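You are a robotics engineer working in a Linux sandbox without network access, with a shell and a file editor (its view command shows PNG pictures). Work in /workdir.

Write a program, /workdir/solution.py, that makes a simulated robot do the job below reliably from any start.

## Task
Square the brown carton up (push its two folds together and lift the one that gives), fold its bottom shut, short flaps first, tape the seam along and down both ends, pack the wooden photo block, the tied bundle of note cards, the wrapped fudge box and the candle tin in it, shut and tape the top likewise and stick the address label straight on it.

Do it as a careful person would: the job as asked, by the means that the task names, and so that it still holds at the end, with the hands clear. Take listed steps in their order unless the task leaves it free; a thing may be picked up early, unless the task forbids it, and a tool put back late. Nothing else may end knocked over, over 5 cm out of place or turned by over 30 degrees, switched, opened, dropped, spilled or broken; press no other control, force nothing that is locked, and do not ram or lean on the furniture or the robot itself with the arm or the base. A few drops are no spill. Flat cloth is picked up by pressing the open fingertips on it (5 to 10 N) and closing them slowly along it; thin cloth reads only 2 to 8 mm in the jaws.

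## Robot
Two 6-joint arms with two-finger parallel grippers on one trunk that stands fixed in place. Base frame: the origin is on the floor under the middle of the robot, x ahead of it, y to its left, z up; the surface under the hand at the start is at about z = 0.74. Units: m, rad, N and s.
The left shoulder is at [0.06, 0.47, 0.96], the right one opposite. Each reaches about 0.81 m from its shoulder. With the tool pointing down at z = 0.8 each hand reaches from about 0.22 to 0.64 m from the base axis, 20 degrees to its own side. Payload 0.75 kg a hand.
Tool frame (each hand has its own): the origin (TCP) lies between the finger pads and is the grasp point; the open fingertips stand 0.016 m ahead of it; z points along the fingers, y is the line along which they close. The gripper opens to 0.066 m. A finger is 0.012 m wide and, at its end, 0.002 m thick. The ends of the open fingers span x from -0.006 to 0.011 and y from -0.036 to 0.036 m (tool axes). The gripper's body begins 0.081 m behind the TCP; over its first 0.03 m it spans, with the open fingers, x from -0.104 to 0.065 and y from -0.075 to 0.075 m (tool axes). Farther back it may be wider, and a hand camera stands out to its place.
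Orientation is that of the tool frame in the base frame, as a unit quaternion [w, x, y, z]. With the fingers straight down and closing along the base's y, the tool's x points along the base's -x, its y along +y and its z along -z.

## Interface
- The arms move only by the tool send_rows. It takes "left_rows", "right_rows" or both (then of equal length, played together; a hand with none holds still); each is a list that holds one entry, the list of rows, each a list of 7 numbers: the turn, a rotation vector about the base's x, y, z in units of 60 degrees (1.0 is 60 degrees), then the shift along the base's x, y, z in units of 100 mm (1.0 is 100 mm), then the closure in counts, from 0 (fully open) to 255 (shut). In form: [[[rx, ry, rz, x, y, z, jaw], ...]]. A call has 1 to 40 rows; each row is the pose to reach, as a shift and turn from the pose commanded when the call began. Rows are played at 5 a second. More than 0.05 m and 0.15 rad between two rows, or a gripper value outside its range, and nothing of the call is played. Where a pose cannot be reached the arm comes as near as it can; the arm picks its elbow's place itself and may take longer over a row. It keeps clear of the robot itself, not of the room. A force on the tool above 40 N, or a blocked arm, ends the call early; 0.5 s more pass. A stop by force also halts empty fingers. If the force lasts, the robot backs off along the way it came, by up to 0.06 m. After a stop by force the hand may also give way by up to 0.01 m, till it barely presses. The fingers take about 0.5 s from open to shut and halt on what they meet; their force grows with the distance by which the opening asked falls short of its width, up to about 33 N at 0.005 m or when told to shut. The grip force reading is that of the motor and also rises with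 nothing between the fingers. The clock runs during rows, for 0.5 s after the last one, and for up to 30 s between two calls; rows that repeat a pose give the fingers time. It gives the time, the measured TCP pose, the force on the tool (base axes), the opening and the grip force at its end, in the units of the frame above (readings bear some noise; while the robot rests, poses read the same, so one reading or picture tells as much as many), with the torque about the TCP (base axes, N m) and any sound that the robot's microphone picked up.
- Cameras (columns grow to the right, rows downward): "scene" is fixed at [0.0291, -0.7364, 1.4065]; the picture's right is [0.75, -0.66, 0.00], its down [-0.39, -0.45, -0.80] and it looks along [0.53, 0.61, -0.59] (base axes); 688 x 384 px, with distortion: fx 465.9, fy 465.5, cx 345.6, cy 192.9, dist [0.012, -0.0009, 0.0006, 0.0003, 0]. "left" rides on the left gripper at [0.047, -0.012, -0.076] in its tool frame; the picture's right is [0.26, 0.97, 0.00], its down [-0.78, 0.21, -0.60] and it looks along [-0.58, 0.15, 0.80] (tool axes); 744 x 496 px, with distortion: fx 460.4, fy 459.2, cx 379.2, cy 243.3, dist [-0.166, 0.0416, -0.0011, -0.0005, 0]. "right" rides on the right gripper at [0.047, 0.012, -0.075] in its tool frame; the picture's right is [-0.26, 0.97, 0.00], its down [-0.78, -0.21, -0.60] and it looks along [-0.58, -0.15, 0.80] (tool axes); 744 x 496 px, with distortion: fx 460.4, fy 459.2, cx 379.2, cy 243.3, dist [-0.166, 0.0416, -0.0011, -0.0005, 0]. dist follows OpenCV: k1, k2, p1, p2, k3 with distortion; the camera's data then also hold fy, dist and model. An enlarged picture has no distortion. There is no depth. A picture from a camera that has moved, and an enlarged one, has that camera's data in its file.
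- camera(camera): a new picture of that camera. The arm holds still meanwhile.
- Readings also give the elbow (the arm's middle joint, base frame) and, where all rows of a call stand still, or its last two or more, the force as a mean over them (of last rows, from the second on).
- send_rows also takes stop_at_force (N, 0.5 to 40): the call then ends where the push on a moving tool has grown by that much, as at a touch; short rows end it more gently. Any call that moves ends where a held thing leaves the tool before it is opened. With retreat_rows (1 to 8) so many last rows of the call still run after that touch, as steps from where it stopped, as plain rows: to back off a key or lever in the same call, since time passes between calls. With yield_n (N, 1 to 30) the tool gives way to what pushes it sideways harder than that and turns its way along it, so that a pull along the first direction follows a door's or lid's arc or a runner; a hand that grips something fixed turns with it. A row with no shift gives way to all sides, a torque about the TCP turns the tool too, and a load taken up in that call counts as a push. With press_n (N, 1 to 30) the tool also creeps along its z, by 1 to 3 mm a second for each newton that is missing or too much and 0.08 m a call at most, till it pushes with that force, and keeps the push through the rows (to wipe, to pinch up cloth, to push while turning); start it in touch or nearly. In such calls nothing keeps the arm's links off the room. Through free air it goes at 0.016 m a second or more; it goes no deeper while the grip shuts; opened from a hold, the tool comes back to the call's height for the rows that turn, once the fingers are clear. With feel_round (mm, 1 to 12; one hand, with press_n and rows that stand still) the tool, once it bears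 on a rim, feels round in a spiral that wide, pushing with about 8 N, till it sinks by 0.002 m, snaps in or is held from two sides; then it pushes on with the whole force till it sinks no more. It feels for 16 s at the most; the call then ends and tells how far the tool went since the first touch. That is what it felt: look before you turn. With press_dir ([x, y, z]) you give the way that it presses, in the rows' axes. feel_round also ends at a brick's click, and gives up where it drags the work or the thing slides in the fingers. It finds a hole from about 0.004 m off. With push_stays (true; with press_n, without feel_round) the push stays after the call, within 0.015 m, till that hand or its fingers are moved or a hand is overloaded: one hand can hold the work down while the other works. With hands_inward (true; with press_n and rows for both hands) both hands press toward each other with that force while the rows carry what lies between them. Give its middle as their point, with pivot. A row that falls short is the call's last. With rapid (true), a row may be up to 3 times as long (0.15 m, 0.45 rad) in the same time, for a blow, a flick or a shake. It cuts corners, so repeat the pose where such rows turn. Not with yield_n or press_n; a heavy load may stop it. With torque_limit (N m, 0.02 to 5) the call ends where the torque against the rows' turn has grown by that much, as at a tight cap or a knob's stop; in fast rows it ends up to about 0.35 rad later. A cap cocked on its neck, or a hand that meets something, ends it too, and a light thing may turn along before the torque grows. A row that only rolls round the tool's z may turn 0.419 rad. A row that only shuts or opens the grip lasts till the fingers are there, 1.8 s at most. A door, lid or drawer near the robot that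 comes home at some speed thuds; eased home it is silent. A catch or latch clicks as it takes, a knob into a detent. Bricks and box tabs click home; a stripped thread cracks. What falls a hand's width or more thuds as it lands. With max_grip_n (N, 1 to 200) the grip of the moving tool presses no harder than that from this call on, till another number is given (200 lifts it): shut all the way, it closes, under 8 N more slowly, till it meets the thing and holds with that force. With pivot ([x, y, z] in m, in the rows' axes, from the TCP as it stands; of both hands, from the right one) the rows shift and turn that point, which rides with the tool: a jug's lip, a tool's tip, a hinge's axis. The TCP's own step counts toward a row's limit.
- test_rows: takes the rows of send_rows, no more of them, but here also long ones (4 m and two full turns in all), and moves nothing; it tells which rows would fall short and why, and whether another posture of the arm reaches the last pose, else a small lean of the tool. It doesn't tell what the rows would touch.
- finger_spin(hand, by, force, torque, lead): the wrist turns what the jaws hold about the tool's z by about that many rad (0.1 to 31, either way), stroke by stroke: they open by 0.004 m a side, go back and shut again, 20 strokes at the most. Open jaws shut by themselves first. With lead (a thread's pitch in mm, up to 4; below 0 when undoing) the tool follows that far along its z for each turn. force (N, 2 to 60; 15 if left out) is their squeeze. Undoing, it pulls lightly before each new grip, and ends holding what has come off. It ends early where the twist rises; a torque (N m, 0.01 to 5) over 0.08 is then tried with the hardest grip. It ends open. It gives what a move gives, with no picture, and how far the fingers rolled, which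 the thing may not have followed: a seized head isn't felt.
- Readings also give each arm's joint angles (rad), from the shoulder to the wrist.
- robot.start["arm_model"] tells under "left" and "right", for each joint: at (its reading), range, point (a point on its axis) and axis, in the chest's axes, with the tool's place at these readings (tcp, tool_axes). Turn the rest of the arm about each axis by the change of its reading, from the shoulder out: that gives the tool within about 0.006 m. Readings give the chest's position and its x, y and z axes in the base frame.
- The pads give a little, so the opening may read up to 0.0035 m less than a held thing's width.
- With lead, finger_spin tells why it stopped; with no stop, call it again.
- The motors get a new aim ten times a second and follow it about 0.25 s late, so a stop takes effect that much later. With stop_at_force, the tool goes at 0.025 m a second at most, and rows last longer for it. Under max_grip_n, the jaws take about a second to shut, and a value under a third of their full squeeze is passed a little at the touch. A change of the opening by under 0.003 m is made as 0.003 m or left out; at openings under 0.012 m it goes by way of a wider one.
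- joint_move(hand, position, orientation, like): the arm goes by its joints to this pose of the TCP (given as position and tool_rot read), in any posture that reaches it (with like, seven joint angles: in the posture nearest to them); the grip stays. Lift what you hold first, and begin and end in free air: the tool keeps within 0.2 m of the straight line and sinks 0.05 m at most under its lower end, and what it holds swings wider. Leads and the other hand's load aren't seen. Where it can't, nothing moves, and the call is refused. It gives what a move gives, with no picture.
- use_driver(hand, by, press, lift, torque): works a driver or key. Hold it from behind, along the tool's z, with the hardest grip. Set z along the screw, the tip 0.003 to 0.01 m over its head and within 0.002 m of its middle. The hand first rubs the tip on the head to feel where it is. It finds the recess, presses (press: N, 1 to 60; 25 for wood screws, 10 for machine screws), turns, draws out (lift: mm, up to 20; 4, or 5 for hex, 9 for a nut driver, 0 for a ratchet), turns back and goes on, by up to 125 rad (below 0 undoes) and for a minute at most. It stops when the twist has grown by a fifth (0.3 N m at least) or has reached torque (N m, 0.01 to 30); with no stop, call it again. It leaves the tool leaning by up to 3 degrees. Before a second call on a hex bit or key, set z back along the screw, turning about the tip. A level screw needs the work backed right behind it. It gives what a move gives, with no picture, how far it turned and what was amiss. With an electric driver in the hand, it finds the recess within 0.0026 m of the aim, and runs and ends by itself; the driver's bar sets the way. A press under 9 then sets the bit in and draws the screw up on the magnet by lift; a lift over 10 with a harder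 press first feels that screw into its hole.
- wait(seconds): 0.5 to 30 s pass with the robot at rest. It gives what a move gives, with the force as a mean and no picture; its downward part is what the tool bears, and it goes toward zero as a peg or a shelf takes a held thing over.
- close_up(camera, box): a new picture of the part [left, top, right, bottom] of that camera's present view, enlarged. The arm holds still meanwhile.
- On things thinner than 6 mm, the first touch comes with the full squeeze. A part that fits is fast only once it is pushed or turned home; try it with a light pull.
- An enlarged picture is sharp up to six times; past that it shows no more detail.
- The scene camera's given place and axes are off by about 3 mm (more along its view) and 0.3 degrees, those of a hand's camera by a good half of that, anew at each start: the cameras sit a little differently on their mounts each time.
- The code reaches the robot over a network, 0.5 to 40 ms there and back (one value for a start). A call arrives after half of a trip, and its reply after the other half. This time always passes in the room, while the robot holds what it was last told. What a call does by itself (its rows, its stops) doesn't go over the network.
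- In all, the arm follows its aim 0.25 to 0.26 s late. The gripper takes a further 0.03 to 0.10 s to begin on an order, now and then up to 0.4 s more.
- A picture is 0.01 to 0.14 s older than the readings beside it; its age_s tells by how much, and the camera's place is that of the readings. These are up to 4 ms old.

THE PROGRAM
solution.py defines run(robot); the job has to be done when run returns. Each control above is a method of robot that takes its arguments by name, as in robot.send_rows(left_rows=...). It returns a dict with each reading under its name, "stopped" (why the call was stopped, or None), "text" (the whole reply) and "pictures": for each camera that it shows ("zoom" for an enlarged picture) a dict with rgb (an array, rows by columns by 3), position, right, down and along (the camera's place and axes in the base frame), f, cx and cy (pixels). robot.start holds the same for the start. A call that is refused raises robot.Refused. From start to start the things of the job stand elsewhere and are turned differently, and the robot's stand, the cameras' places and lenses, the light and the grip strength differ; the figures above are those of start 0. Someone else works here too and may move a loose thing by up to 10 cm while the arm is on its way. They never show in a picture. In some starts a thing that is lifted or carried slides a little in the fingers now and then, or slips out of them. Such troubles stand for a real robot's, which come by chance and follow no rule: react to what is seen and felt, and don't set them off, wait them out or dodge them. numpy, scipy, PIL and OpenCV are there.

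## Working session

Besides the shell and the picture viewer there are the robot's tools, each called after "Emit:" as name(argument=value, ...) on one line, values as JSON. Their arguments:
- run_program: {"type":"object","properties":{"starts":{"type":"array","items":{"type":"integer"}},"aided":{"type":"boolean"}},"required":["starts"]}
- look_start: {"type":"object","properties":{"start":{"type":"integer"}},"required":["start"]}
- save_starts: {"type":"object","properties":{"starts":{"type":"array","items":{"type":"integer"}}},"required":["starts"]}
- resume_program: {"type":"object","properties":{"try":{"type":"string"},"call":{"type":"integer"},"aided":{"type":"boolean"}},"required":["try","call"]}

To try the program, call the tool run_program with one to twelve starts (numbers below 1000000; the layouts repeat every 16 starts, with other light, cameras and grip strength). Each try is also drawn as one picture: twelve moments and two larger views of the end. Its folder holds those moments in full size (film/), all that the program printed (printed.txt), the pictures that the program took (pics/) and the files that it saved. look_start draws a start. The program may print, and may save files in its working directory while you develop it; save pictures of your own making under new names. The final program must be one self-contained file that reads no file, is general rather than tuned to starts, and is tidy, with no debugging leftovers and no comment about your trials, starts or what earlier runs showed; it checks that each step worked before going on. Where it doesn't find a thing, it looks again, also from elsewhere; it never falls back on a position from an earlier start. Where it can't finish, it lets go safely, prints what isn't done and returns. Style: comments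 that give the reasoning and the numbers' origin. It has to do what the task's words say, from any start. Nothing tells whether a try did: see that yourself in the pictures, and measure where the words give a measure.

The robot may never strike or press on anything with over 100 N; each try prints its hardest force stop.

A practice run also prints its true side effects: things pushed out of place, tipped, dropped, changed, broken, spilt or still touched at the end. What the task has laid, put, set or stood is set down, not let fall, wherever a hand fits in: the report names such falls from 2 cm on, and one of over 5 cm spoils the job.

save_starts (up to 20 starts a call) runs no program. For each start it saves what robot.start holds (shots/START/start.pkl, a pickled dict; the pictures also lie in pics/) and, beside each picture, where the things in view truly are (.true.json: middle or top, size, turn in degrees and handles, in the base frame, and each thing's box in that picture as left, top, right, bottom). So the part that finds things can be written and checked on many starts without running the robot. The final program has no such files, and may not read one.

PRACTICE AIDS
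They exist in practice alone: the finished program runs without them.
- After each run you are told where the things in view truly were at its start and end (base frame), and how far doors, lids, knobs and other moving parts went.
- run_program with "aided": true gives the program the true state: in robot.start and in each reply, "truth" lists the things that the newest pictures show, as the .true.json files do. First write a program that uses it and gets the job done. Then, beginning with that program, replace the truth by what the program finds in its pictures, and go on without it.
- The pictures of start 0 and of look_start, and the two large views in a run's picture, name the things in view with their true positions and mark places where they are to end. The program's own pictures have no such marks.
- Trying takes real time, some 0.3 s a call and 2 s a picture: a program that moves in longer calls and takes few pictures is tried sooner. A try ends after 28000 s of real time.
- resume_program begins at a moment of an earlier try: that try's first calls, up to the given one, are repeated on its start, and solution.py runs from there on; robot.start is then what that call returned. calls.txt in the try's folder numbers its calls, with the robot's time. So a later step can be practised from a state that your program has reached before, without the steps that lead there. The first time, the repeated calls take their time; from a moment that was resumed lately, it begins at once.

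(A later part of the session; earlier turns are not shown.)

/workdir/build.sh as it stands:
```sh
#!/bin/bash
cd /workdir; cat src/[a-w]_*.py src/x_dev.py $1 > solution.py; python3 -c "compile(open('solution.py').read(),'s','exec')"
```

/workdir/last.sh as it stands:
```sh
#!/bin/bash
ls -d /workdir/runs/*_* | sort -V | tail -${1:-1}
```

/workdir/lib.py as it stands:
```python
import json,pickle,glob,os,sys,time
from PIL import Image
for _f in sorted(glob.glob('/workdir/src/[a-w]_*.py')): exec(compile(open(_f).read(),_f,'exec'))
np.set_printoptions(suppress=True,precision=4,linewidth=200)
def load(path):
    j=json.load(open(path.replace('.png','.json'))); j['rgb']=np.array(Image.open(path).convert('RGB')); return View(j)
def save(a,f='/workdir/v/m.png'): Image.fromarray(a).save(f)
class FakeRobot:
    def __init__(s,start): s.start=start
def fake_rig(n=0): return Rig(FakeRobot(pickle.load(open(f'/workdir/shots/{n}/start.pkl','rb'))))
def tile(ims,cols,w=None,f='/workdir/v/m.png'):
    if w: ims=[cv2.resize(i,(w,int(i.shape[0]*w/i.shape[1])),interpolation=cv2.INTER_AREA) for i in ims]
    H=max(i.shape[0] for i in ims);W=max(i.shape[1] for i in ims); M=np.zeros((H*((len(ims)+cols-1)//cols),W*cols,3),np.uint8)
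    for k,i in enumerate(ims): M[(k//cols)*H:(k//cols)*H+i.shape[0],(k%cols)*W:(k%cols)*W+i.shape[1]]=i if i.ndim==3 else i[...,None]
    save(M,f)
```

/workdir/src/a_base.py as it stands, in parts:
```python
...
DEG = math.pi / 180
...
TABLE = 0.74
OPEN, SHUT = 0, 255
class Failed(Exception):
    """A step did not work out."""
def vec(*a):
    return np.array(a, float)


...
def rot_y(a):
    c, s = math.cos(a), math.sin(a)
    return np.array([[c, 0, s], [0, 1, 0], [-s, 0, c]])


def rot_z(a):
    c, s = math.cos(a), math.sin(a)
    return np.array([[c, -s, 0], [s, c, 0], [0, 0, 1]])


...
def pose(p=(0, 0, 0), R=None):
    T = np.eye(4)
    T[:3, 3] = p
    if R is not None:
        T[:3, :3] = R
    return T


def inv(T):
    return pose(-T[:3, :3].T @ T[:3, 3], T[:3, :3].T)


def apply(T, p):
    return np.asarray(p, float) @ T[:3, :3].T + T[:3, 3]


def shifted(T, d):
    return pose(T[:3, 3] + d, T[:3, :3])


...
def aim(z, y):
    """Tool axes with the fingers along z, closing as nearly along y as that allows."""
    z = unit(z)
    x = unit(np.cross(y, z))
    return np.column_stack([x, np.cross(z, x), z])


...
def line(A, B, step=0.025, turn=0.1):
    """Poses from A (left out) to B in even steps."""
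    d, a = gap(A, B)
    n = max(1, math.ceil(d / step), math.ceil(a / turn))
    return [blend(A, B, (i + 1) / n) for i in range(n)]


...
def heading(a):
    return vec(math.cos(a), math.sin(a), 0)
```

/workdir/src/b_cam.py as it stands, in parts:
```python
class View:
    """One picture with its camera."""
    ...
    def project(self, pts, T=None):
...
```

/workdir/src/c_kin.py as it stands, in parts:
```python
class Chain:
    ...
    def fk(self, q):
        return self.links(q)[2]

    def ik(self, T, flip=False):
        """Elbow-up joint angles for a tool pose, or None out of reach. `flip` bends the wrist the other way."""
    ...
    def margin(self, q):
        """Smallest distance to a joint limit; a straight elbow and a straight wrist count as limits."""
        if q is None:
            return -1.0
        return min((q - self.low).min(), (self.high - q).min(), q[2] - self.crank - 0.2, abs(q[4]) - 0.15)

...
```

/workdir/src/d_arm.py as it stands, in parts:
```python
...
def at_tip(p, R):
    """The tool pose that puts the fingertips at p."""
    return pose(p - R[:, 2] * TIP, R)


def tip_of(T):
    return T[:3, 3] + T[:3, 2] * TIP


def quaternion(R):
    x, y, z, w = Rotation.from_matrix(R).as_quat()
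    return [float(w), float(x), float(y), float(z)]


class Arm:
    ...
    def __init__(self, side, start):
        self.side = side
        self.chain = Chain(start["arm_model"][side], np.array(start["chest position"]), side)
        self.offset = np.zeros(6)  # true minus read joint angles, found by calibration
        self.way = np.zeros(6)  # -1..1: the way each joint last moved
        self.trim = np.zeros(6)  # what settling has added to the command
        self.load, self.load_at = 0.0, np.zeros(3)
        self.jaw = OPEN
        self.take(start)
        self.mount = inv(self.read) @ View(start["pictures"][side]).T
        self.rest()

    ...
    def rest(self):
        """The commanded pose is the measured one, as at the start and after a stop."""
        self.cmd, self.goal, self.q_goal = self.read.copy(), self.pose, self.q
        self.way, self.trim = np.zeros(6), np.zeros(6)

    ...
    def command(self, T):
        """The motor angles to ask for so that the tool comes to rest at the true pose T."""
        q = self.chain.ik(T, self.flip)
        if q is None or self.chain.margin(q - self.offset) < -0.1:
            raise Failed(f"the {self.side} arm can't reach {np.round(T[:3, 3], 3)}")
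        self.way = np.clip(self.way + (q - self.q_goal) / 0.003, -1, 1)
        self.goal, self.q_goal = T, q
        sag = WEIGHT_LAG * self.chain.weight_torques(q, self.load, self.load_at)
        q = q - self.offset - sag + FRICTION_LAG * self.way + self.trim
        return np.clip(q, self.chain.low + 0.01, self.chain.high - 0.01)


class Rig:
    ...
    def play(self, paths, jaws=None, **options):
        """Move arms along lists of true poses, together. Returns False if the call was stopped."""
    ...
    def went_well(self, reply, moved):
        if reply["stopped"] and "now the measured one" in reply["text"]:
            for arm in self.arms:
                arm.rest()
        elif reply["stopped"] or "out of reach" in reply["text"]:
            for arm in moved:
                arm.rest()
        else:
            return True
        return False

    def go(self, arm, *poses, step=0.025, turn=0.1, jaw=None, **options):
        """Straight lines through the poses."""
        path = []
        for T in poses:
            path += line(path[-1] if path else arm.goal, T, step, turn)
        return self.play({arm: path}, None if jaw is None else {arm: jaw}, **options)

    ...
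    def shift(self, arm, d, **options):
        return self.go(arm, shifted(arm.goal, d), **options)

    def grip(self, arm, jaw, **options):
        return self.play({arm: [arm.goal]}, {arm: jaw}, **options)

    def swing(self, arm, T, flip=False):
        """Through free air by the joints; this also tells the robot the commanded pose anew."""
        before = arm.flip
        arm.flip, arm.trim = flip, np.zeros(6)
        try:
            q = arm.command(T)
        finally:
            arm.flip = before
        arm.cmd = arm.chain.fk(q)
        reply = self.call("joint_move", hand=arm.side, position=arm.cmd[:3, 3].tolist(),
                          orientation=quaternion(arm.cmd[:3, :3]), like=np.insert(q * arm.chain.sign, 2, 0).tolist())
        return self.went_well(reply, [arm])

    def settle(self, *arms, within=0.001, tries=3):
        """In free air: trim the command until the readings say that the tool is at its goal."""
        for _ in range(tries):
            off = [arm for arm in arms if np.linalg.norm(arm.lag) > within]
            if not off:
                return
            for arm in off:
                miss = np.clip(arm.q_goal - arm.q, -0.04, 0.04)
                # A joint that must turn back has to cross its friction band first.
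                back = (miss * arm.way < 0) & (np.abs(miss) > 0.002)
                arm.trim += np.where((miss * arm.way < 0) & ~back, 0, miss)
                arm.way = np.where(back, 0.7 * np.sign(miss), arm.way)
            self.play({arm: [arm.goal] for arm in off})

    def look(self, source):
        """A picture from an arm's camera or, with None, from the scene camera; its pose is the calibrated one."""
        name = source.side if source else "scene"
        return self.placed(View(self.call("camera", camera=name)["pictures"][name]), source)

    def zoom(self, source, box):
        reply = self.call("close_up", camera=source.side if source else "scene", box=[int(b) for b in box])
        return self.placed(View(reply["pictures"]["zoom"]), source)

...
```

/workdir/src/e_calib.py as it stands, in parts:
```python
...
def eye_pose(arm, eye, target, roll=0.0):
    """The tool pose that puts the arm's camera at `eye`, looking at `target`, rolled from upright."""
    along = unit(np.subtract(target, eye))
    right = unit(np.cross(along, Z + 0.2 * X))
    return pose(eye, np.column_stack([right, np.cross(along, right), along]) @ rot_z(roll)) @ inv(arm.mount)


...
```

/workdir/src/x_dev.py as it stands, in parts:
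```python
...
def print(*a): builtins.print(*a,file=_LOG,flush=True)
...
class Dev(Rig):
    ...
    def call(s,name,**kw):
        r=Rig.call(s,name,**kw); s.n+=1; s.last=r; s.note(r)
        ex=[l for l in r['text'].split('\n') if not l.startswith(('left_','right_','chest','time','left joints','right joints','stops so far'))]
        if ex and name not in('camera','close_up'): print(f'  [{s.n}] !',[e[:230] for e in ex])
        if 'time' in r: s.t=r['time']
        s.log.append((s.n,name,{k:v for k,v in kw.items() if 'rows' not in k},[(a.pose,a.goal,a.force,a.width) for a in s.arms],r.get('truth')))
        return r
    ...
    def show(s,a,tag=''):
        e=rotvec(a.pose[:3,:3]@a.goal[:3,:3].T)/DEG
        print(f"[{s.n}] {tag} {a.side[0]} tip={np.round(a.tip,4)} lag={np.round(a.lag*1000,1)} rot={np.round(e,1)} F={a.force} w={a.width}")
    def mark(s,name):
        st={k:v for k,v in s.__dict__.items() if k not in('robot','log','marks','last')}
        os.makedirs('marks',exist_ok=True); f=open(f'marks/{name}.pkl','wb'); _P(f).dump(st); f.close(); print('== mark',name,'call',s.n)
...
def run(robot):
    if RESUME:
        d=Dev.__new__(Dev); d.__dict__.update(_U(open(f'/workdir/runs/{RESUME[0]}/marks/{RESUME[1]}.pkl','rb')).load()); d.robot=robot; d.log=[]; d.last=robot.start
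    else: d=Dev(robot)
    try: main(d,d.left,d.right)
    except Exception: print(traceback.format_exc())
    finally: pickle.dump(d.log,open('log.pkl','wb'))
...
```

```bash
cd /workdir; cat $(./last.sh)/out.txt
```

```text
[ -6.7   0.    3.3  34.8   6.1  39.5   0.8   0.5  -0.7  -1.5   4.    2.8  -1.4  -1.    0.4  21.1 -15.2  28.6   0.2   2.6  -1.    1.6   2.3   1.7  -1.    2.   -0.6  -3.2   2.8   6.4] [184 190 262 189 251 230 201 293 291 240 206 144 181 203  66  63 121] 392 47.13336992263794
== mark calib call 34
[35] swing r tip=[ 0.4624 -0.2408  0.8604] lag=[-0.3  0.2  0.4] rot=[-0.1 -0.   0.4] F=[-4.1 -2.9  0. ] w=0.0659
[39] go r tip=[ 0.463  -0.2408  0.7698] lag=[ 0.4  0.3 -0.2] rot=[-0.2  0.1 -0.1] F=[ 0.6 -0.1  1.7] w=0.0
[39] settled r tip=[ 0.463  -0.2408  0.7698] lag=[ 0.4  0.3 -0.2] rot=[-0.2  0.1 -0.1] F=[ 0.6 -0.1  1.7] w=0.0
[40]  r tip=[ 0.4632 -0.2407  0.768 ] lag=[ 0.6  0.4 -0. ] rot=[-0.2  0.  -0.2] F=[ 0.8 -0.5  1. ] w=0.0
[41]  r tip=[ 0.463  -0.2406  0.7664] lag=[0.3 0.5 0.4] rot=[-0.2  0.  -0. ] F=[1.3 0.6 1.1] w=0.0
[42]  r tip=[ 0.4632 -0.2405  0.7644] lag=[0.5 0.6 0.4] rot=[-0.1  0.   0.1] F=[0.9 0.1 1.7] w=0.0
[43]  r tip=[ 0.4619 -0.2411  0.7616] lag=[-0.8  0.  -0.4] rot=[-0.2  0.   0.1] F=[0.1 0.2 1. ] w=0.0
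[44]  r tip=[ 0.4612 -0.2415  0.7596] lag=[-1.4 -0.4 -0.4] rot=[-0.2  0.2  0.1] F=[ 0.1 -0.5  1.1] w=0.0
[45]  r tip=[ 0.4611 -0.2416  0.7571] lag=[-1.5 -0.5 -0.9] rot=[-0.3  0.2  0.1] F=[-0.4 -0.2  1.8] w=0.0
[46]  r tip=[ 0.4608 -0.2417  0.7553] lag=[-1.8 -0.5 -0.7] rot=[-0.3  0.3  0.1] F=[-1.4 -0.9  1.5] w=0.0
[47]  r tip=[ 0.4617 -0.2412  0.7531] lag=[-0.9 -0.1 -0.9] rot=[-0.2  0.1  0. ] F=[ 1.1 -0.5  1.1] w=0.0
[48]  r tip=[ 0.461  -0.2412  0.7521] lag=[-1.5 -0.1  0.1] rot=[-0.2  0.2  0. ] F=[-0.5 -1.4  1.7] w=0.0
[49]  r tip=[ 0.4612 -0.2413  0.7511] lag=[-1.4 -0.2  1.1] rot=[-0.2  0.2  0. ] F=[-0.6 -1.   4. ] w=0.0
[50]  r tip=[ 0.4615 -0.2415  0.7496] lag=[-1.1 -0.4  1.6] rot=[-0.2  0.1  0. ] F=[-1.8 -0.7  7.4] w=0.0
[51]  r tip=[ 0.4616 -0.2415  0.7495] lag=[-1.  -0.4  3.5] rot=[-0.2  0.1  0. ] F=[-2.8 -2.2 11.5] w=0.0
[52]  r tip=[ 0.4618 -0.2411  0.8945] lag=[-0.9  0.  -1.5] rot=[-0.3 -0.1  0.1] F=[-0.3  0.3 -3.2] w=0.0
[54] swing l tip=[ 0.3818 -0.0368  0.8609] lag=[-1.9 -1.1  0.9] rot=[0.  0.3 0. ] F=[-4.6  6.1  0.7] w=0.0659
[58] go l tip=[ 0.3812 -0.0372  0.7711] lag=[-2.6 -1.5  1.1] rot=[-0.2  0.2  0.1] F=[ 0.9 -1.4  1.9] w=0.0
[61] settled l tip=[ 0.3847 -0.0356  0.7683] lag=[ 0.9  0.  -1.7] rot=[-0.1  0.1  0.4] F=[ 2.7 -6.1 -2.5] w=0.0
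[62]  l tip=[ 0.3838 -0.0331  0.7639] lag=[-0.   2.6 -4.1] rot=[-0.3  0.3  0.6] F=[ 3.3 -3.7 -1.2] w=0.0
[63]  l tip=[ 0.3827 -0.0318  0.7632] lag=[-1.   3.8 -2.8] rot=[0.1 0.5 0.5] F=[-2.3  2.6  1.1] w=0.0
[64]  l tip=[ 0.3829 -0.0317  0.7622] lag=[-0.8  3.9 -1.8] rot=[0.1 0.5 0.4] F=[-2.6  3.7  1.8] w=0.0
[65]  l tip=[ 0.3838 -0.032   0.7613] lag=[ 0.1  3.6 -0.7] rot=[-0.   0.5  0.4] F=[-2.4  2.7  1.4] w=0.0
[66]  l tip=[ 0.3835 -0.0317  0.759 ] lag=[-0.2  3.9 -1. ] rot=[-0.1  0.4  0.6] F=[-2.6  3.2  0.6] w=0.0
[67]  l tip=[ 0.384  -0.0318  0.7569] lag=[ 0.2  3.8 -1.1] rot=[-0.1  0.4  0.5] F=[-2.2  3.7  1.6] w=0.0
[68]  l tip=[ 0.3838 -0.0318  0.7557] lag=[ 0.   3.9 -0.3] rot=[-0.1  0.4  0.5] F=[-3.   2.9  2.2] w=0.0
[69]  l tip=[ 0.3845 -0.0323  0.7545] lag=[0.7 3.4 0.5] rot=[-0.2  0.3  0.5] F=[-0.3  1.3  1.7] w=0.0
[70]  l tip=[ 0.3841 -0.032   0.752 ] lag=[ 0.4  3.7 -0. ] rot=[-0.2  0.4  0.5] F=[-2.   2.2  1.7] w=0.0
[71]  l tip=[ 0.384  -0.0324  0.7511] lag=[0.3 3.3 1.1] rot=[-0.2  0.4  0.5] F=[-4.1  6.6  3.6] w=0.0
[72]  l tip=[ 0.3843 -0.0328  0.7509] lag=[0.5 2.9 2.9] rot=[-0.3  0.3  0.4] F=[-4.9  5.6  6. ] w=0.0
[73]  l tip=[ 0.3851 -0.0336  0.751 ] lag=[1.3 2.1 5. ] rot=[-0.4  0.3  0.5] F=[-4.5  7.   7.1] w=0.0
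[74]  l tip=[ 0.387  -0.0327  0.8959] lag=[ 3.1  2.9 -0. ] rot=[0.1 0.2 0.7] F=[ 0.1  0.4 -4. ] w=0.0
```

```bash
cd /workdir; python3 - <<'EOF'
s=open('src/d_arm.py').read()
s=s.replace("""        self.goal, self.q_goal = T, q
        sag""","""        self.trim *= np.exp(-np.abs(q - self.q_goal) / 0.1)
        self.goal, self.q_goal = T, q
        sag""")
s=s.replace("arm.trim += np.where((miss * arm.way < 0) & ~back, 0, miss)\n                arm.way = np.where(back, 0.7 * np.sign(miss), arm.way)","arm.trim += np.where(miss * arm.way < 0, 0, 0.8 * miss)\n                arm.way = np.where(back, 0.8 * np.sign(miss), arm.way)").replace("within=0.001, tries=3","within=0.0015, tries=2")
open('src/d_arm.py','w').write(s)
EOF
cat >> lib.py <<'EOF'
def views(run,rig=None):
    out=[]
    for f in sorted(glob.glob(f'/workdir/runs/{run}/views/*.pkl')):
        v=View.__new__(View); v.__dict__.update(pickle.load(open(f,'rb'))); v.rgb=cv2.imdecode(v.rgb,1); v.n=int(os.path.basename(f)[:4]); v.side=v.arm
        if v.arm:
            a=type('A',(),{})(); a.mount=v.mount; a.side=v.arm; v.arm=a
        out.append(v)
    return out
def last(): return sorted(os.listdir('/workdir/runs'))[-1]
def ortho(v,F,u0,u1,v0,v1,res=0.0005,grid=0.01):
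    us=np.arange(u0,u1,res); vs=np.arange(v1,v0,-res)
    P=apply(F,np.stack(np.broadcast_arrays(us[None,:],vs[:,None],0.0),-1)); uv=v.project(P).astype(np.float32)
    im=cv2.remap(v.rgb,uv[...,0],uv[...,1],cv2.INTER_CUBIC)
    if grid:
        for a in np.arange(math.ceil(u0/grid),u1/grid):
            for b in np.arange(math.ceil(v0/grid),v1/grid):
                big=a%5==0 and b%5==0; c=(int(round((a*grid-u0)/res)),int(round((v1-b*grid)/res))); cv2.circle(im,c,2 if big else 1,(0,255,0) if big else (0,255,255),-1)
                if big: cv2.putText(im,f'{a*grid*1000:.0f},{b*grid*1000:.0f}',(c[0]+2,c[1]-3),0,0.33,(0,255,0))
    return im
EOF
cat > e5.py <<'EOF'
RESUME=('019_start11','calib')
def main(d,L,R):
    d.look(R); g=d.truth['red tape gun']; print(g)
    c=np.array(g['centre']); u=heading(g['yaw']*DEG); v=np.cross(Z,u)
    for eye,tgt in [(c+Z*0.33-0.02*u,c),(c+Z*0.2+0.04*u,c+0.09*u),(c+Z*0.2-0.09*u,c-0.07*u),(c+Z*0.15+0.08*u+0.14*v,c+0.1*u),(c+Z*0.17+0.07*u-0.14*v,c+0.1*u),(c+Z*0.14-0.05*u+0.16*v,c-0.05*u)]:
        best=max(((R.chain.margin(R.chain.ik(eye_pose(R,eye,tgt,r*DEG))),r) for r in range(-180,180,20) if tip_of(eye_pose(R,eye,tgt,r*DEG))[2]>0.815 and tip_of(eye_pose(R,eye,tgt,r*DEG))[0]<0.63),default=(-1,0))
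        print(best)
        if best[0]<0.05: continue
        T=eye_pose(R,eye,tgt,best[1]*DEG); d.swing(R,shifted(T,Z*0.06)); d.go(R,T); d.look(R); d.shift(R,Z*0.06)
EOF
./build.sh e5.py
```

```text
(no output)
```

Emit:
resume_program(try="019_start11", call=34, aided=true)

```text
start 11: the program ran to its end; ended at 69 s after 25 calls; force stops 0; side effects: none; picture: runs/020_start11/film.png
truly, at the start (base frame, m): brown carton middle [0.48, -0.063, 0.742], turned -69.0 degrees; wooden photo block middle [0.357, 0.183, 0.752], turned -88.0 degrees; brown carton inside top [0.441, -0.078, 0.813], turned -69.0 degrees; tied bundle of note cards middle [0.498, 0.123, 0.75], turned -100.0 degrees; wrapped fudge box middle [0.344, 0.267, 0.757], turned 54.0 degrees; candle tin middle [0.491, 0.306, 0.757], turned -110.0 degrees; address label middle [0.602, 0.214, 0.815], turned -98.0 degrees; brown carton left bottom flap middle [0.395, -0.064, 0.748], turned to 0.0 degrees (shut 90.0, open 0.0); brown carton front bottom flap middle [0.402, -0.093, 0.742], turned to 0.0 degrees (shut 90.0, open 0.0); brown carton left wall middle [0.469, -0.035, 0.748], turned to 2.0 degrees (shut 90.0, open 0.0); label feeder middle [0.628, 0.21, 0.777], turned -98.0 degrees; brown carton back bottom flap middle [0.452, -0.224, 0.751], turned to 0.0 degrees (shut 90.0, open 0.0); brown carton back wall middle [0.53, -0.194, 0.751], turned to 178.0 degrees (shut 90.0, open 0.0); brown carton left top flap middle [0.544, -0.007, 0.748], turned to 0.0 degrees (shut 90.0, open 0.0); brown carton front top flap middle [0.559, -0.034, 0.742], turned to 0.0 degrees (shut 90.0, open 0.0)
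truly, at the end (base frame, m): brown carton middle [0.48, -0.063, 0.742], turned -69.0 degrees; wooden photo block middle [0.357, 0.183, 0.752], turned -88.0 degrees; brown carton inside top [0.441, -0.078, 0.813], turned -69.0 degrees; tied bundle of note cards middle [0.498, 0.123, 0.75], turned -100.0 degrees; wrapped fudge box middle [0.344, 0.267, 0.757], turned 54.0 degrees; candle tin middle [0.491, 0.306, 0.757], turned -110.0 degrees; address label middle [0.602, 0.214, 0.815], turned -98.0 degrees; red tape gun middle [0.485, -0.388, 0.769], turned 16.0 degrees; brown carton back bottom flap middle [0.452, -0.224, 0.751], turned to 0.0 degrees (shut 90.0, open 0.0); brown carton back wall middle [0.53, -0.194, 0.751], turned to 178.0 degrees (shut 90.0, open 0.0); brown carton front bottom flap middle [0.402, -0.093, 0.742], turned to 0.0 degrees (shut 90.0, open 0.0); brown carton right top flap middle [0.615, -0.194, 0.744], turned to -0.0 degrees (shut 90.0, open 0.0); brown carton left bottom flap middle [0.395, -0.064, 0.748], turned to 0.0 degrees (shut 90.0, open 0.0); brown carton back top flap middle [0.608, -0.164, 0.751], turned to 0.0 degrees (shut 90.0, open 0.0); brown carton left wall middle [0.469, -0.035, 0.748], turned to 2.0 degrees (shut 90.0, open 0.0); brown carton front top flap middle [0.559, -0.034, 0.742], turned to 0.0 degrees (shut 90.0, open 0.0)
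truly, parts that move: brown carton left bottom flap turns from 90 (shut) to 0 (open) degrees: 0 at the start, 0 to 0 on the way, 0 at the end; brown carton front bottom flap turns from 90 (shut) to 0 (open) degrees: 0 at the start, 0 to 0 on the way, 0 at the end; brown carton left wall turns from 90 (shut) to 0 (open) degrees: 2 at the start, 2 to 2 on the way, 2 at the end; brown carton back bottom flap turns from 90 (shut) to 0 (open) degrees: 0 at the start, 0 to 0 on the way, 0 at the end; brown carton back wall turns from 90 (shut) to 0 (open) degrees: 178 at the start, 178 to 178 on the way, 178 at the end; brown carton left top flap turns from 90 (shut) to 0 (open) degrees: 0 at the start, 0 to 0 on the way, 0 at the end; brown carton front top flap turns from 90 (shut) to 0 (open) degrees: 0 at the start, 0 to 0 on the way, 0 at the end; brown carton back top flap turns from 90 (shut) to 0 (open) degrees: 0 at the start, 0 to 0 on the way, 0 at the end
```

```bash
cd /workdir; cat $(./last.sh)/out.txt; python3 -c "
from lib import *
tile([v.rgb for v in views(last())[1:]],3,640)"
```

```text
{'name': 'red tape gun', 'centre': [0.485, -0.388, 0.769], 'size': [0.307, 0.125, 0.058], 'yaw': 16.0, 'tilt': 0, 'foot_top_z': [0.74, 0.798], 'handles': [[0.4, -0.43, 0.769]]}
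(np.float64(0.9858377150670028), 60)
(np.float64(0.718567958375752), -80)
(np.float64(0.9509295990227978), -100)
(np.float64(0.661651200657337), -140)
(np.float64(0.6511677515585278), 140)
(np.float64(0.8033538687691227), -180)
```

View /workdir/v/m.png

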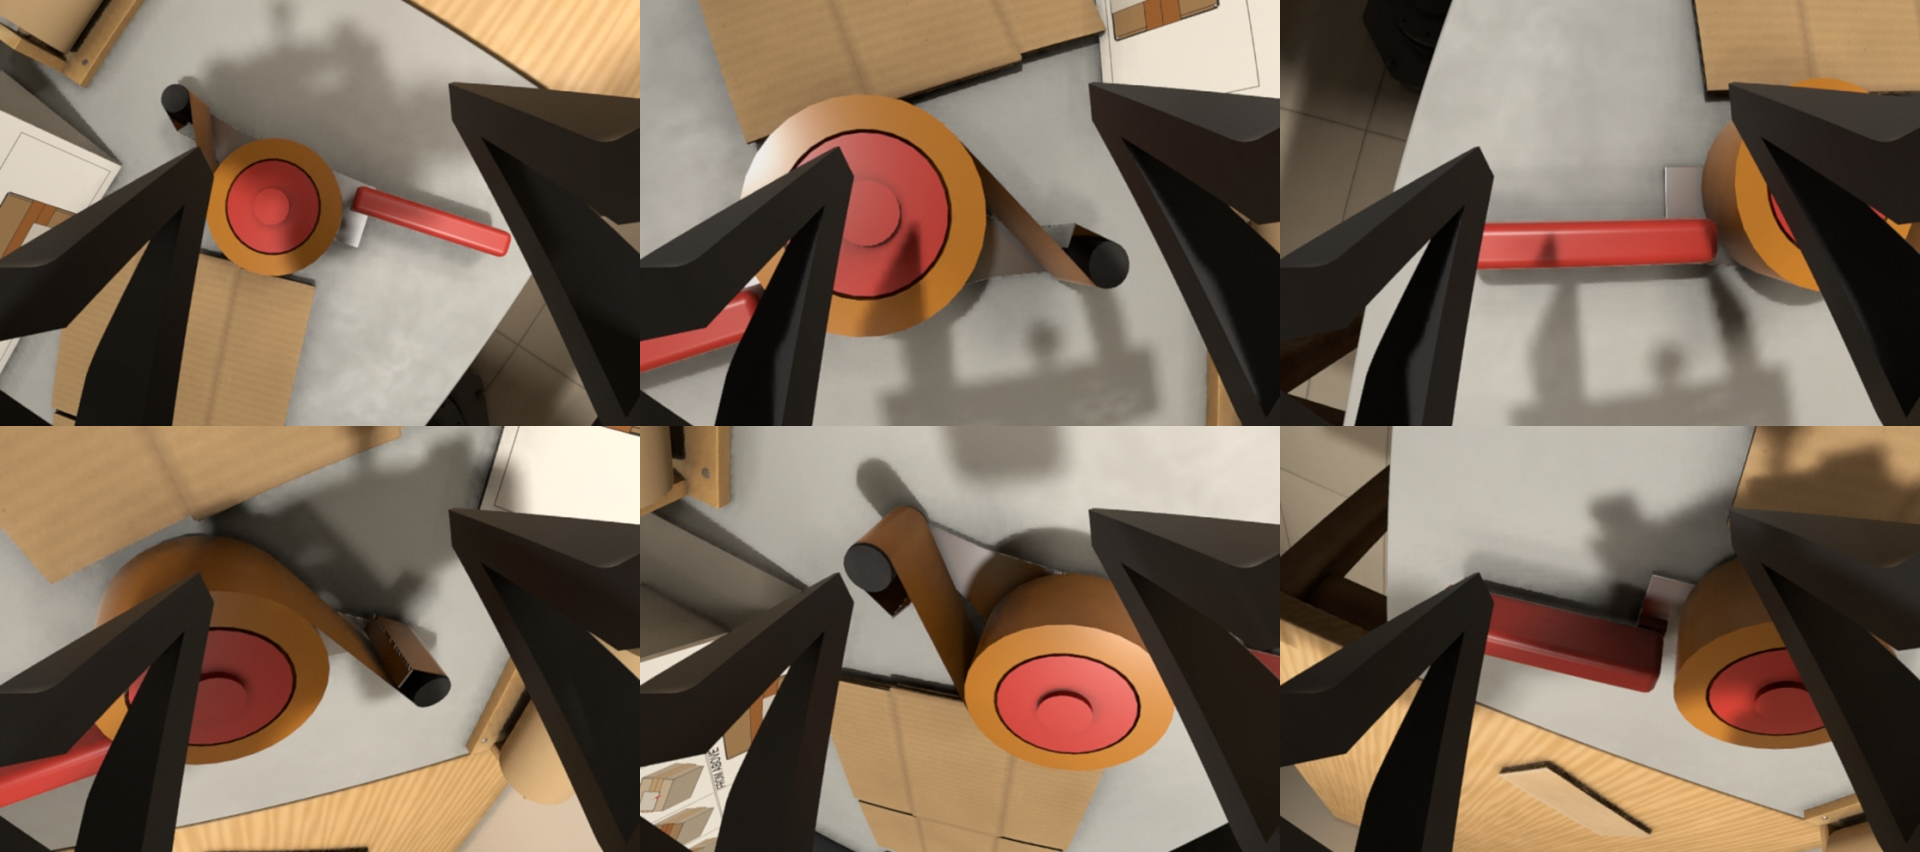

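```bash
cd /workdir; python3 -c "
from lib import *
V=views('020_start11')
F=lambda z:pose((0.485,-0.388,z),rot_z(16*DEG))
a=ortho(V[1],F(0.795),-0.17,0.17,-0.08,0.08,0.0004)
b=ortho(V[2],F(0.795),-0.06,0.17,-0.08,0.08,0.0004)
c=ortho(V[3],F(0.783),-0.17,0.05,-0.08,0.08,0.0004)
d=ortho(V[1],F(0.743),-0.17,0.17,-0.08,0.08,0.0004)
e=ortho(V[4],F(0.795),0.07,0.17,-0.06,0.02,0.0002)
f=ortho(V[5],F(0.795),0.07,0.17,-0.06,0.02,0.0002)
tile([a,b,d,c,e,f],2)"
```

```text
(no output)
```

View /workdir/v/m.png

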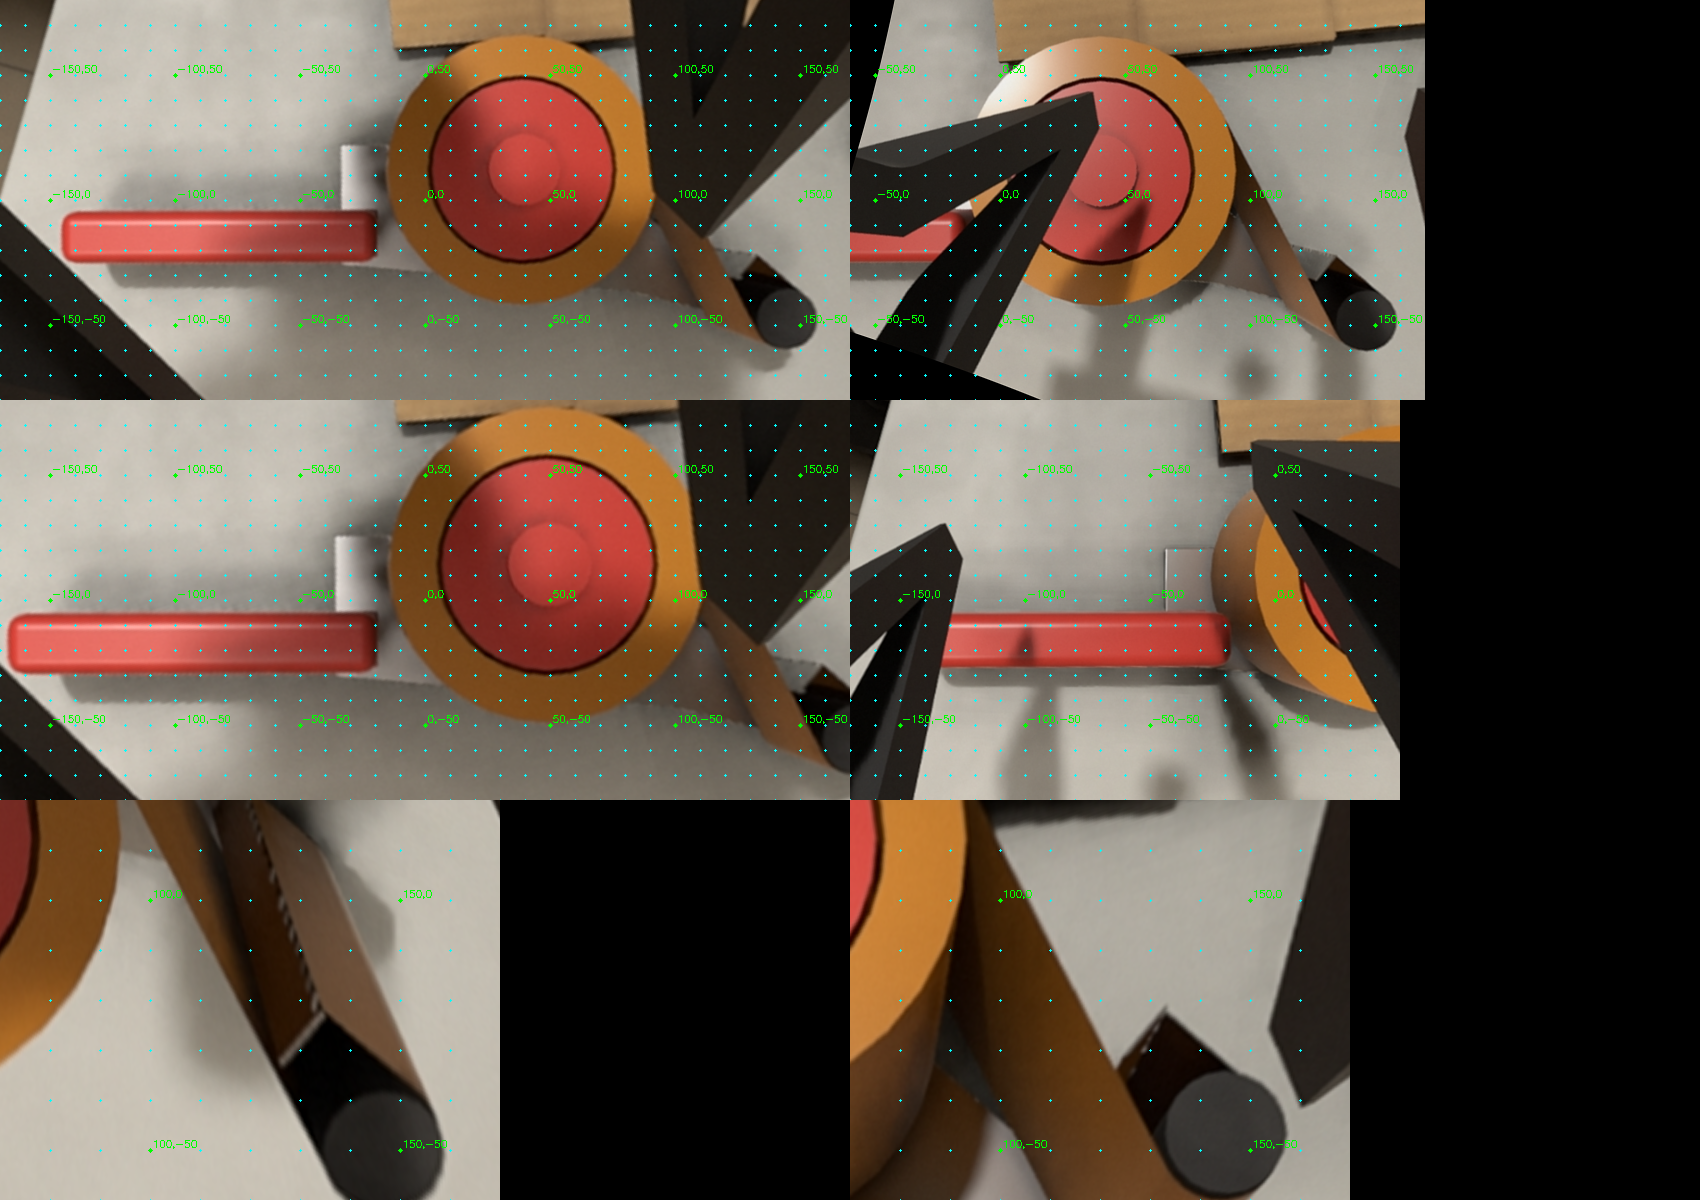

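```bash
cd /workdir; cat > gunlib.py <<'EOF'
def gun_frame(d):
    g=d.truth['red tape gun']; return pose(g['centre'],rot_z(g['yaw']*DEG))@pose((0.1455,-0.0475,0))
def gun_grip(tilt,u=-0.191,depth=0.021):
    # tool pose in the gun frame; the tips reach `depth` below the handle's middle
    z=vec(math.sin(tilt),0,-math.cos(tilt)); return at_tip(vec(u,0.031,0)+z*depth/math.cos(tilt),aim(z,Y))
def gun_at(p,s,alpha):
    # roller centre p, travel along s (horizontal), contact angle alpha against a level surface
    u=-Z*math.cos(alpha)+s*math.sin(alpha); w=np.cross(s,-Z); return pose(p,np.column_stack([u,np.cross(w,u),w]))
EOF
cat > /tmp/t.py <<'EOF'
import sys; sys.path.insert(0,'/workdir')
from lib import *
exec(open('/workdir/gunlib.py').read())
rig=fake_rig(0); R=rig.right
print(gun_at(vec(0,0,0),Y,0))
for tilt in (0,20,35):
  for az in (-45,-20,0,20,45):
    s=heading((90+az)*DEG); G=gun_grip(tilt*DEG); out=[]
    for flip in (0,1):
        Q=[R.chain.ik(gun_at(vec(0.40,-0.30,0.755)+s*x,s,a*DEG)@G,flip) for x in (-.05,.05) for a in (-50,0,40)]
        out.append(round(min(R.chain.margin(q) for q in Q),2))
    print(tilt,az,out)
EOF
python3 /tmp/t.py
```

```text
[[ 0. -0. -1.  0.]
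 [ 0. -1.  0.  0.]
 [-1. -0.  0.  0.]
 [ 0.  0.  0.  1.]]
0 -45 [np.float64(0.18), np.float64(0.15)]
0 -20 [np.float64(0.2), np.float64(-0.04)]
0 0 [np.float64(0.1), np.float64(0.0)]
0 20 [np.float64(0.12), np.float64(-0.04)]
0 45 [np.float64(0.17), np.float64(0.03)]
20 -45 [np.float64(0.04), np.float64(-0.04)]
20 -20 [np.float64(0.07), np.float64(0.07)]
20 0 [np.float64(-0.05), np.float64(0.31)]
20 20 [np.float64(0.21), np.float64(0.08)]
20 45 [np.float64(0.24), np.float64(0.32)]
35 -45 [-1.0, -1.0]
35 -20 [np.float64(0.12), np.float64(0.12)]
35 0 [np.float64(0.23), np.float64(0.23)]
35 20 [np.float64(0.06), np.float64(0.06)]
35 45 [np.float64(0.24), np.float64(0.24)]
```

```bash
cd /workdir; cat > e6.py <<'EOF'
RESUME=('019_start11','calib')
def szoom(d,p,half=60):
    u=View(d.mem['scene']).project(p); u=np.clip(u,(half,half*.56),(688-half,384-half*.56)); return d.zoom(None,[u[0]-half,u[1]-half*.56,u[0]+half,u[1]+half*.56])
def main(d,L,R):
    d.mem['scene']=d.call('camera',camera='scene')['pictures']['scene']
    d.look(R); G=gun_frame(d); H=gun_grip(0); T=G@H
    d.swing(R,shifted(T,Z*0.12)); d.go(R,T,step=0.015); d.show(R); d.grip(R,SHUT); d.show(R); d.look(R)
    d.shift(R,Z*0.03,step=0.01); d.show(R); d.look(R); print(d.now.get('red tape gun'))
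    d.shift(R,Z*0.2); d.show(R); print(R.torque); d.look(R); print(d.now.get('red tape gun'))
    s=heading(70*DEG); p=vec(0.42,-0.47,0.752)
    d.swing(R,gun_at(p+Z*0.08,s,0)@H); d.show(R); print(R.torque); d.look(R); print(d.now.get('red tape gun'))
    d.swing(L,eye_pose(L,vec(0.3,-0.1,0.97),p+0.05*s+Z*0.03)); d.look(L); print(d.now.get('red tape gun'))
    d.mark('gun')
    d.go(R,gun_at(p+Z*0.01,s,-20*DEG)@H); d.show(R)
    for k in range(8):
        d.shift(R,-Z*0.002); d.show(R); print(R.torque)
    d.look(L); szoom(d,p)
    for k in range(3):
        d.shift(R,s*0.04,step=0.008); d.show(R); print(R.torque); d.look(L); szoom(d,p+s*0.05)
    d.shift(R,Z*0.04,step=0.008); d.show(R); print(R.torque); d.look(L); szoom(d,p+s*0.05); print(d.now)
EOF
cat gunlib.py e6.py > /tmp/e.py; ./build.sh /tmp/e.py
```

```text
(no output)
```

Emit:
resume_program(try="019_start11", call=34, aided=true)

```text
start 11: the program ran to its end; ended at 53 s after 13 calls; force stops 0; side effects: parcel gun is still touched; picture: runs/021_start11/film.png
truly, at the start (base frame, m): brown carton middle [0.48, -0.063, 0.742], turned -69.0 degrees; wooden photo block middle [0.357, 0.183, 0.752], turned -88.0 degrees; brown carton inside top [0.441, -0.078, 0.813], turned -69.0 degrees; tied bundle of note cards middle [0.498, 0.123, 0.75], turned -100.0 degrees; wrapped fudge box middle [0.344, 0.267, 0.757], turned 54.0 degrees; candle tin middle [0.491, 0.306, 0.757], turned -110.0 degrees; address label middle [0.602, 0.214, 0.815], turned -98.0 degrees; brown carton left bottom flap middle [0.395, -0.064, 0.748], turned to 0.0 degrees (shut 90.0, open 0.0); brown carton front bottom flap middle [0.402, -0.093, 0.742], turned to 0.0 degrees (shut 90.0, open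 0.0); brown carton left wall middle [0.469, -0.035, 0.748], turned to 2.0 degrees (shut 90.0, open 0.0); label feeder middle [0.628, 0.21, 0.777], turned -98.0 degrees; brown carton back bottom flap middle [0.452, -0.224, 0.751], turned to 0.0 degrees (shut 90.0, open 0.0); brown carton back wall middle [0.53, -0.194, 0.751], turned to 178.0 degrees (shut 90.0, open 0.0); brown carton left top flap middle [0.544, -0.007, 0.748], turned to 0.0 degrees (shut 90.0, open 0.0); brown carton front top flap middle [0.559, -0.034, 0.742], turned to 0.0 degrees (shut 90.0, open 0.0)
truly, at the end (base frame, m): brown carton middle [0.48, -0.063, 0.742], turned -69.0 degrees; wooden photo block middle [0.357, 0.183, 0.752], turned -88.0 degrees; brown carton inside top [0.441, -0.078, 0.813], turned -69.0 degrees; tied bundle of note cards middle [0.498, 0.123, 0.75], turned -100.0 degrees; wrapped fudge box middle [0.344, 0.267, 0.757], turned 54.0 degrees; candle tin middle [0.491, 0.306, 0.757], turned -110.0 degrees; address label middle [0.602, 0.214, 0.815], turned -98.0 degrees; red tape gun middle [0.43, -0.527, 0.971], turned -20.0 degrees; brown carton back bottom flap middle [0.452, -0.224, 0.751], turned to 0.0 degrees (shut 90.0, open 0.0); brown carton back wall middle [0.53, -0.194, 0.751], turned to 178.0 degrees (shut 90.0, open 0.0)
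truly, parts that move: brown carton left bottom flap turns from 90 (shut) to 0 (open) degrees: 0 at the start, 0 to 0 on the way, 0 at the end; brown carton front bottom flap turns from 90 (shut) to 0 (open) degrees: 0 at the start, 0 to 0 on the way, 0 at the end; brown carton left wall turns from 90 (shut) to 0 (open) degrees: 2 at the start, 2 to 2 on the way, 2 at the end; brown carton back bottom flap turns from 90 (shut) to 0 (open) degrees: 0 at the start, 0 to 0 on the way, 0 at the end; brown carton back wall turns from 90 (shut) to 0 (open) degrees: 178 at the start, 178 to 178 on the way, 178 at the end; brown carton left top flap turns from 90 (shut) to 0 (open) degrees: 0 at the start, 0 to 0 on the way, 0 at the end; brown carton front top flap turns from 90 (shut) to 0 (open) degrees: 0 at the start, 0 to 0 on the way, 0 at the end; brown carton right bottom flap turns from 90 (shut) to 0 (open) degrees: -0 at the start, -0 to -0 on the way, -0 at the end
```

```bash
cd /workdir; cat $(./last.sh)/out.txt | cut -c1-1500; python3 -c "
from lib import *
tile([v.rgb for v in views(last())[1:]],4,480)"
```

```text
[38]  r tip=[ 0.4454 -0.4164  0.7479] lag=[-0.4  0.  -0.1] rot=[-0.1 -0.   0. ] F=[0.1 0.4 1.4] w=0.0659
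[39]  r tip=[ 0.444  -0.4163  0.7463] lag=[-1.7  0.1 -1.7] rot=[-0.2  0.3  0. ] F=[ 0.7 -1.5  4.5] w=0.0217
[41]  r tip=[ 0.4417 -0.417   0.774 ] lag=[-3.8 -0.5 -4. ] rot=[-0.5  1.1 -0. ] F=[-1.2  0.3 -6.7] w=0.0218
{'name': 'red tape gun', 'centre': [0.485, -0.389, 0.789], 'size': [0.307, 0.125, 0.058], 'yaw': 16.0, 'tilt': 8, 'foot_top_z': [0.737, 0.84], 'handles': [[0.4, -0.43, 0.802]]}
[43]  r tip=[ 0.4446 -0.4169  0.9717] lag=[-1.  -0.3 -6.3] rot=[-0.6  1.   0. ] F=[ 0.2 -0.4 -7.7] w=0.0217
[-0.17  0.21  0.01]
{'name': 'red tape gun', 'centre': [0.485, -0.39, 0.957], 'size': [0.307, 0.125, 0.058], 'yaw': 15.0, 'tilt': 38, 'foot_top_z': [0.839, 1.075], 'handles': [[0.418, -0.426, 1.015]]}
[45]  r tip=[ 0.4273 -0.5027  1.0209] lag=[-2.   3.4 -1.9] rot=[-0.1  0.9  0.8] F=[ 0.7  1.  -1. ] w=0.0217
[0.16 0.29 0.01]
{'name': 'red tape gun', 'centre': [0.43, -0.527, 0.971], 'size': [0.307, 0.125, 0.058], 'yaw': -20.0, 'tilt': 126, 'foot_top_z': [0.829, 1.113], 'handles': [[0.384, -0.492, 1.047]]}
Traceback (most recent call last):
  File "solution.py", line 641, in run
    try: main(d,d.left,d.right)
         ~~~~^^^^^^^^^^^^^^^^^^
  File "solution.py", line 673, in main
    d.swing(L,eye_pose(L,vec(0.3,-0.1,0.97),p+0.05*s+Z*0.03)); d.look(L); print(d.now.get('red tape gun'))
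    ~~~~~~~^^^^^^^^^^^^^^^^^^^^^^^^^^^^^^^^^^^^^^^^^^^^^^^^^^
  File "solution.py", line 369, in swing
    reply = self.call("joint_move", hand=arm.side, position=arm.cmd[:3, 3].tolist(),
  File "solution.py", line 618, in call
    r=Rig.call(s,name,**kw); s.n+=1; s.last=r; s.note(r)
  File "solution.py", line 299, in call
    reply = getattr(self.robot, name)(**args)
Refused: it found no way there; nothing moved
```

View /workdir/v/m.png

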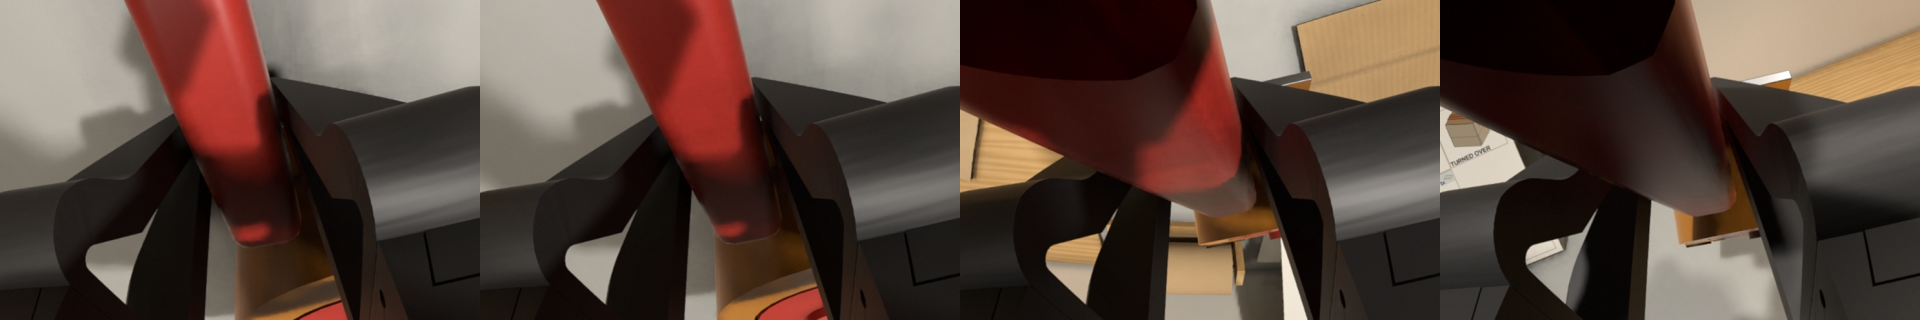

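```bash
cd /workdir; python3 - <<'EOF'
s=open('src/d_arm.py').read()
old=s[s.index("    def swing(self"):s.index("    def settle(")]
new='''    def by_joints(self, arm, T):
        """Poses along the straight way in joint space, which keeps off the wrist's singular line."""
        q = arm.chain.ik(T, arm.flip)
        if q is None:
            raise Failed(f"the {arm.side} arm can't reach {np.round(T[:3, 3], 3)}")
        n = max(1, math.ceil(np.abs((q - arm.q_goal) * vec(2, 2, 2, 1, 1, 1)).max() / 0.11))
        return [arm.chain.fk(arm.q_goal + (q - arm.q_goal) * (i + 1) / n) for i in range(n)]

    def swing(self, arm, T, flip=False):
        """Through free air by the joints."""
        if flip == arm.flip and not arm.astray:
            return self.play({arm: self.by_joints(arm, T)})
        # joint_move can bend the wrist the other way, and it sets the commanded pose anew.
        before, arm.flip = arm.flip, flip
        try:
            q = arm.command(T)
        finally:
            arm.flip = before
        arm.cmd, arm.astray = arm.chain.fk(q), False
        reply = self.call("joint_move", hand=arm.side, position=arm.cmd[:3, 3].tolist(),
                          orientation=quaternion(arm.cmd[:3, :3]), like=np.insert(q * arm.chain.sign, 2, 0).tolist())
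        return self.went_well(reply, [arm])

'''
s=s.replace(old,new)
s=s.replace("""            for arm in moved:
                arm.rest()
""","""            for arm in moved:
                arm.rest()
                arm.astray = True
""")
s=s.replace("""        self.jaw = OPEN
""","""        self.jaw = OPEN
        self.astray = False  # the robot's commanded pose is known only roughly
""")
open('src/d_arm.py','w').write(s)
s=open('src/x_dev.py').read()
s=s.replace("d.log=[]; d.last=robot.start","d.log=[]; d.last=robot.start\n        for a in d.arms: a.astray=getattr(a,'astray',False)")
open('src/x_dev.py','w').write(s)
EOF
cat >> gunlib.py <<'EOF'
def szoom(d,p,half=60):
    u=View(d.mem['scene']).project(p); u=np.clip(u,(half,half*.56),(688-half,384-half*.56)); return d.zoom(None,[u[0]-half,u[1]-half*.56,u[0]+half,u[1]+half*.56])
def gstate(d,H=None):
    g=d.now.get('red tape gun')
    if not g: return print('   gun unseen')
    out=''
    if H is not None:
        G=d.right.pose@inv(H); out=f"centre err(uvw) {np.round((apply(inv(G),g['centre'])-(-0.1455,0.0475,0))*1e3,1)} handle err {np.round((apply(inv(G),g['handles'][0])-(-0.2388,0.031,0))*1e3,1)}"
    print('   gun',g['centre'],g['yaw'],g['tilt'],out,[k for k in d.now if 'tape' in k])
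def stand_up(G,H,top,yaw1):
    P=[]; yaw0=math.atan2(G[1,0],G[0,0]); grip=(G@H)[:3,3]
    for th in np.arange(3,top+1,3)*DEG:
        Rm=rot_z(yaw0+(yaw1-yaw0)*min(1,th/(50*DEG)))@rot_y(th); F=pose((0,0,0),Rm); p=grip-(F@H)[:3,3]; p[2]=TABLE-apply(F,(0.008,0,-0.029))[2]
        P.append(pose(p,Rm)@H)
    return P
EOF
cat > e6.py <<'EOF'
RESUME=('019_start11','calib')
def main(d,L,R):
    d.mem['scene']=d.call('camera',camera='scene')['pictures']['scene']
    d.look(R); G=gun_frame(d); H=gun_grip(0,depth=0.017); T=G@H
    d.swing(R,shifted(T,Z*0.12)); d.go(R,T,step=0.015); d.show(R); d.grip(R,SHUT); d.show(R); d.look(R); gstate(d,H)
    R.load,R.load_at=0.3,apply(inv(H),(-0.13,0.045,0))
    P=stand_up(G,H,69,-25*DEG)
    d.play({R:P[:10]}); d.show(R); d.look(R); gstate(d,H)
    d.play({R:P[10:]}); d.show(R); d.look(R); gstate(d,H)
    R.load=0.4
    d.shift(R,Z*0.05); d.show(R); print(R.torque); d.look(R); gstate(d,H)
    s=heading(65*DEG); p=vec(0.43,-0.47,0.752)
    d.go(R,gun_at(p+Z*0.06,s,0)@H,turn=0.05); d.show(R); print(R.torque,R.q); d.look(R); gstate(d,H)
    d.swing(L,eye_pose(L,vec(0.3,-0.1,0.97),p+0.05*s+Z*0.03)); d.look(L); gstate(d,H)
    d.mem.update(H=H); d.mark('gun')
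    d.go(R,gun_at(p+Z*0.01,s,-20*DEG)@H); d.show(R)
    for k in range(7):
        d.shift(R,-Z*0.002); d.show(R); print(R.torque)
    d.look(L); szoom(d,p)
    for k in range(3):
        d.shift(R,s*0.04,step=0.008); d.show(R); print(R.torque); d.look(L); gstate(d,H); szoom(d,p+s*0.05)
    d.shift(R,Z*0.04,step=0.008); d.show(R); print(R.torque); d.look(L); gstate(d,H); szoom(d,p+s*0.05)
EOF
cat > mk.sh <<'EOF'
#!/bin/bash
cd /workdir; cat gunlib.py $@ > /tmp/e.py; ./build.sh /tmp/e.py
EOF
chmod +x mk.sh; ./mk.sh e6.py
```

```text
(no output)
```

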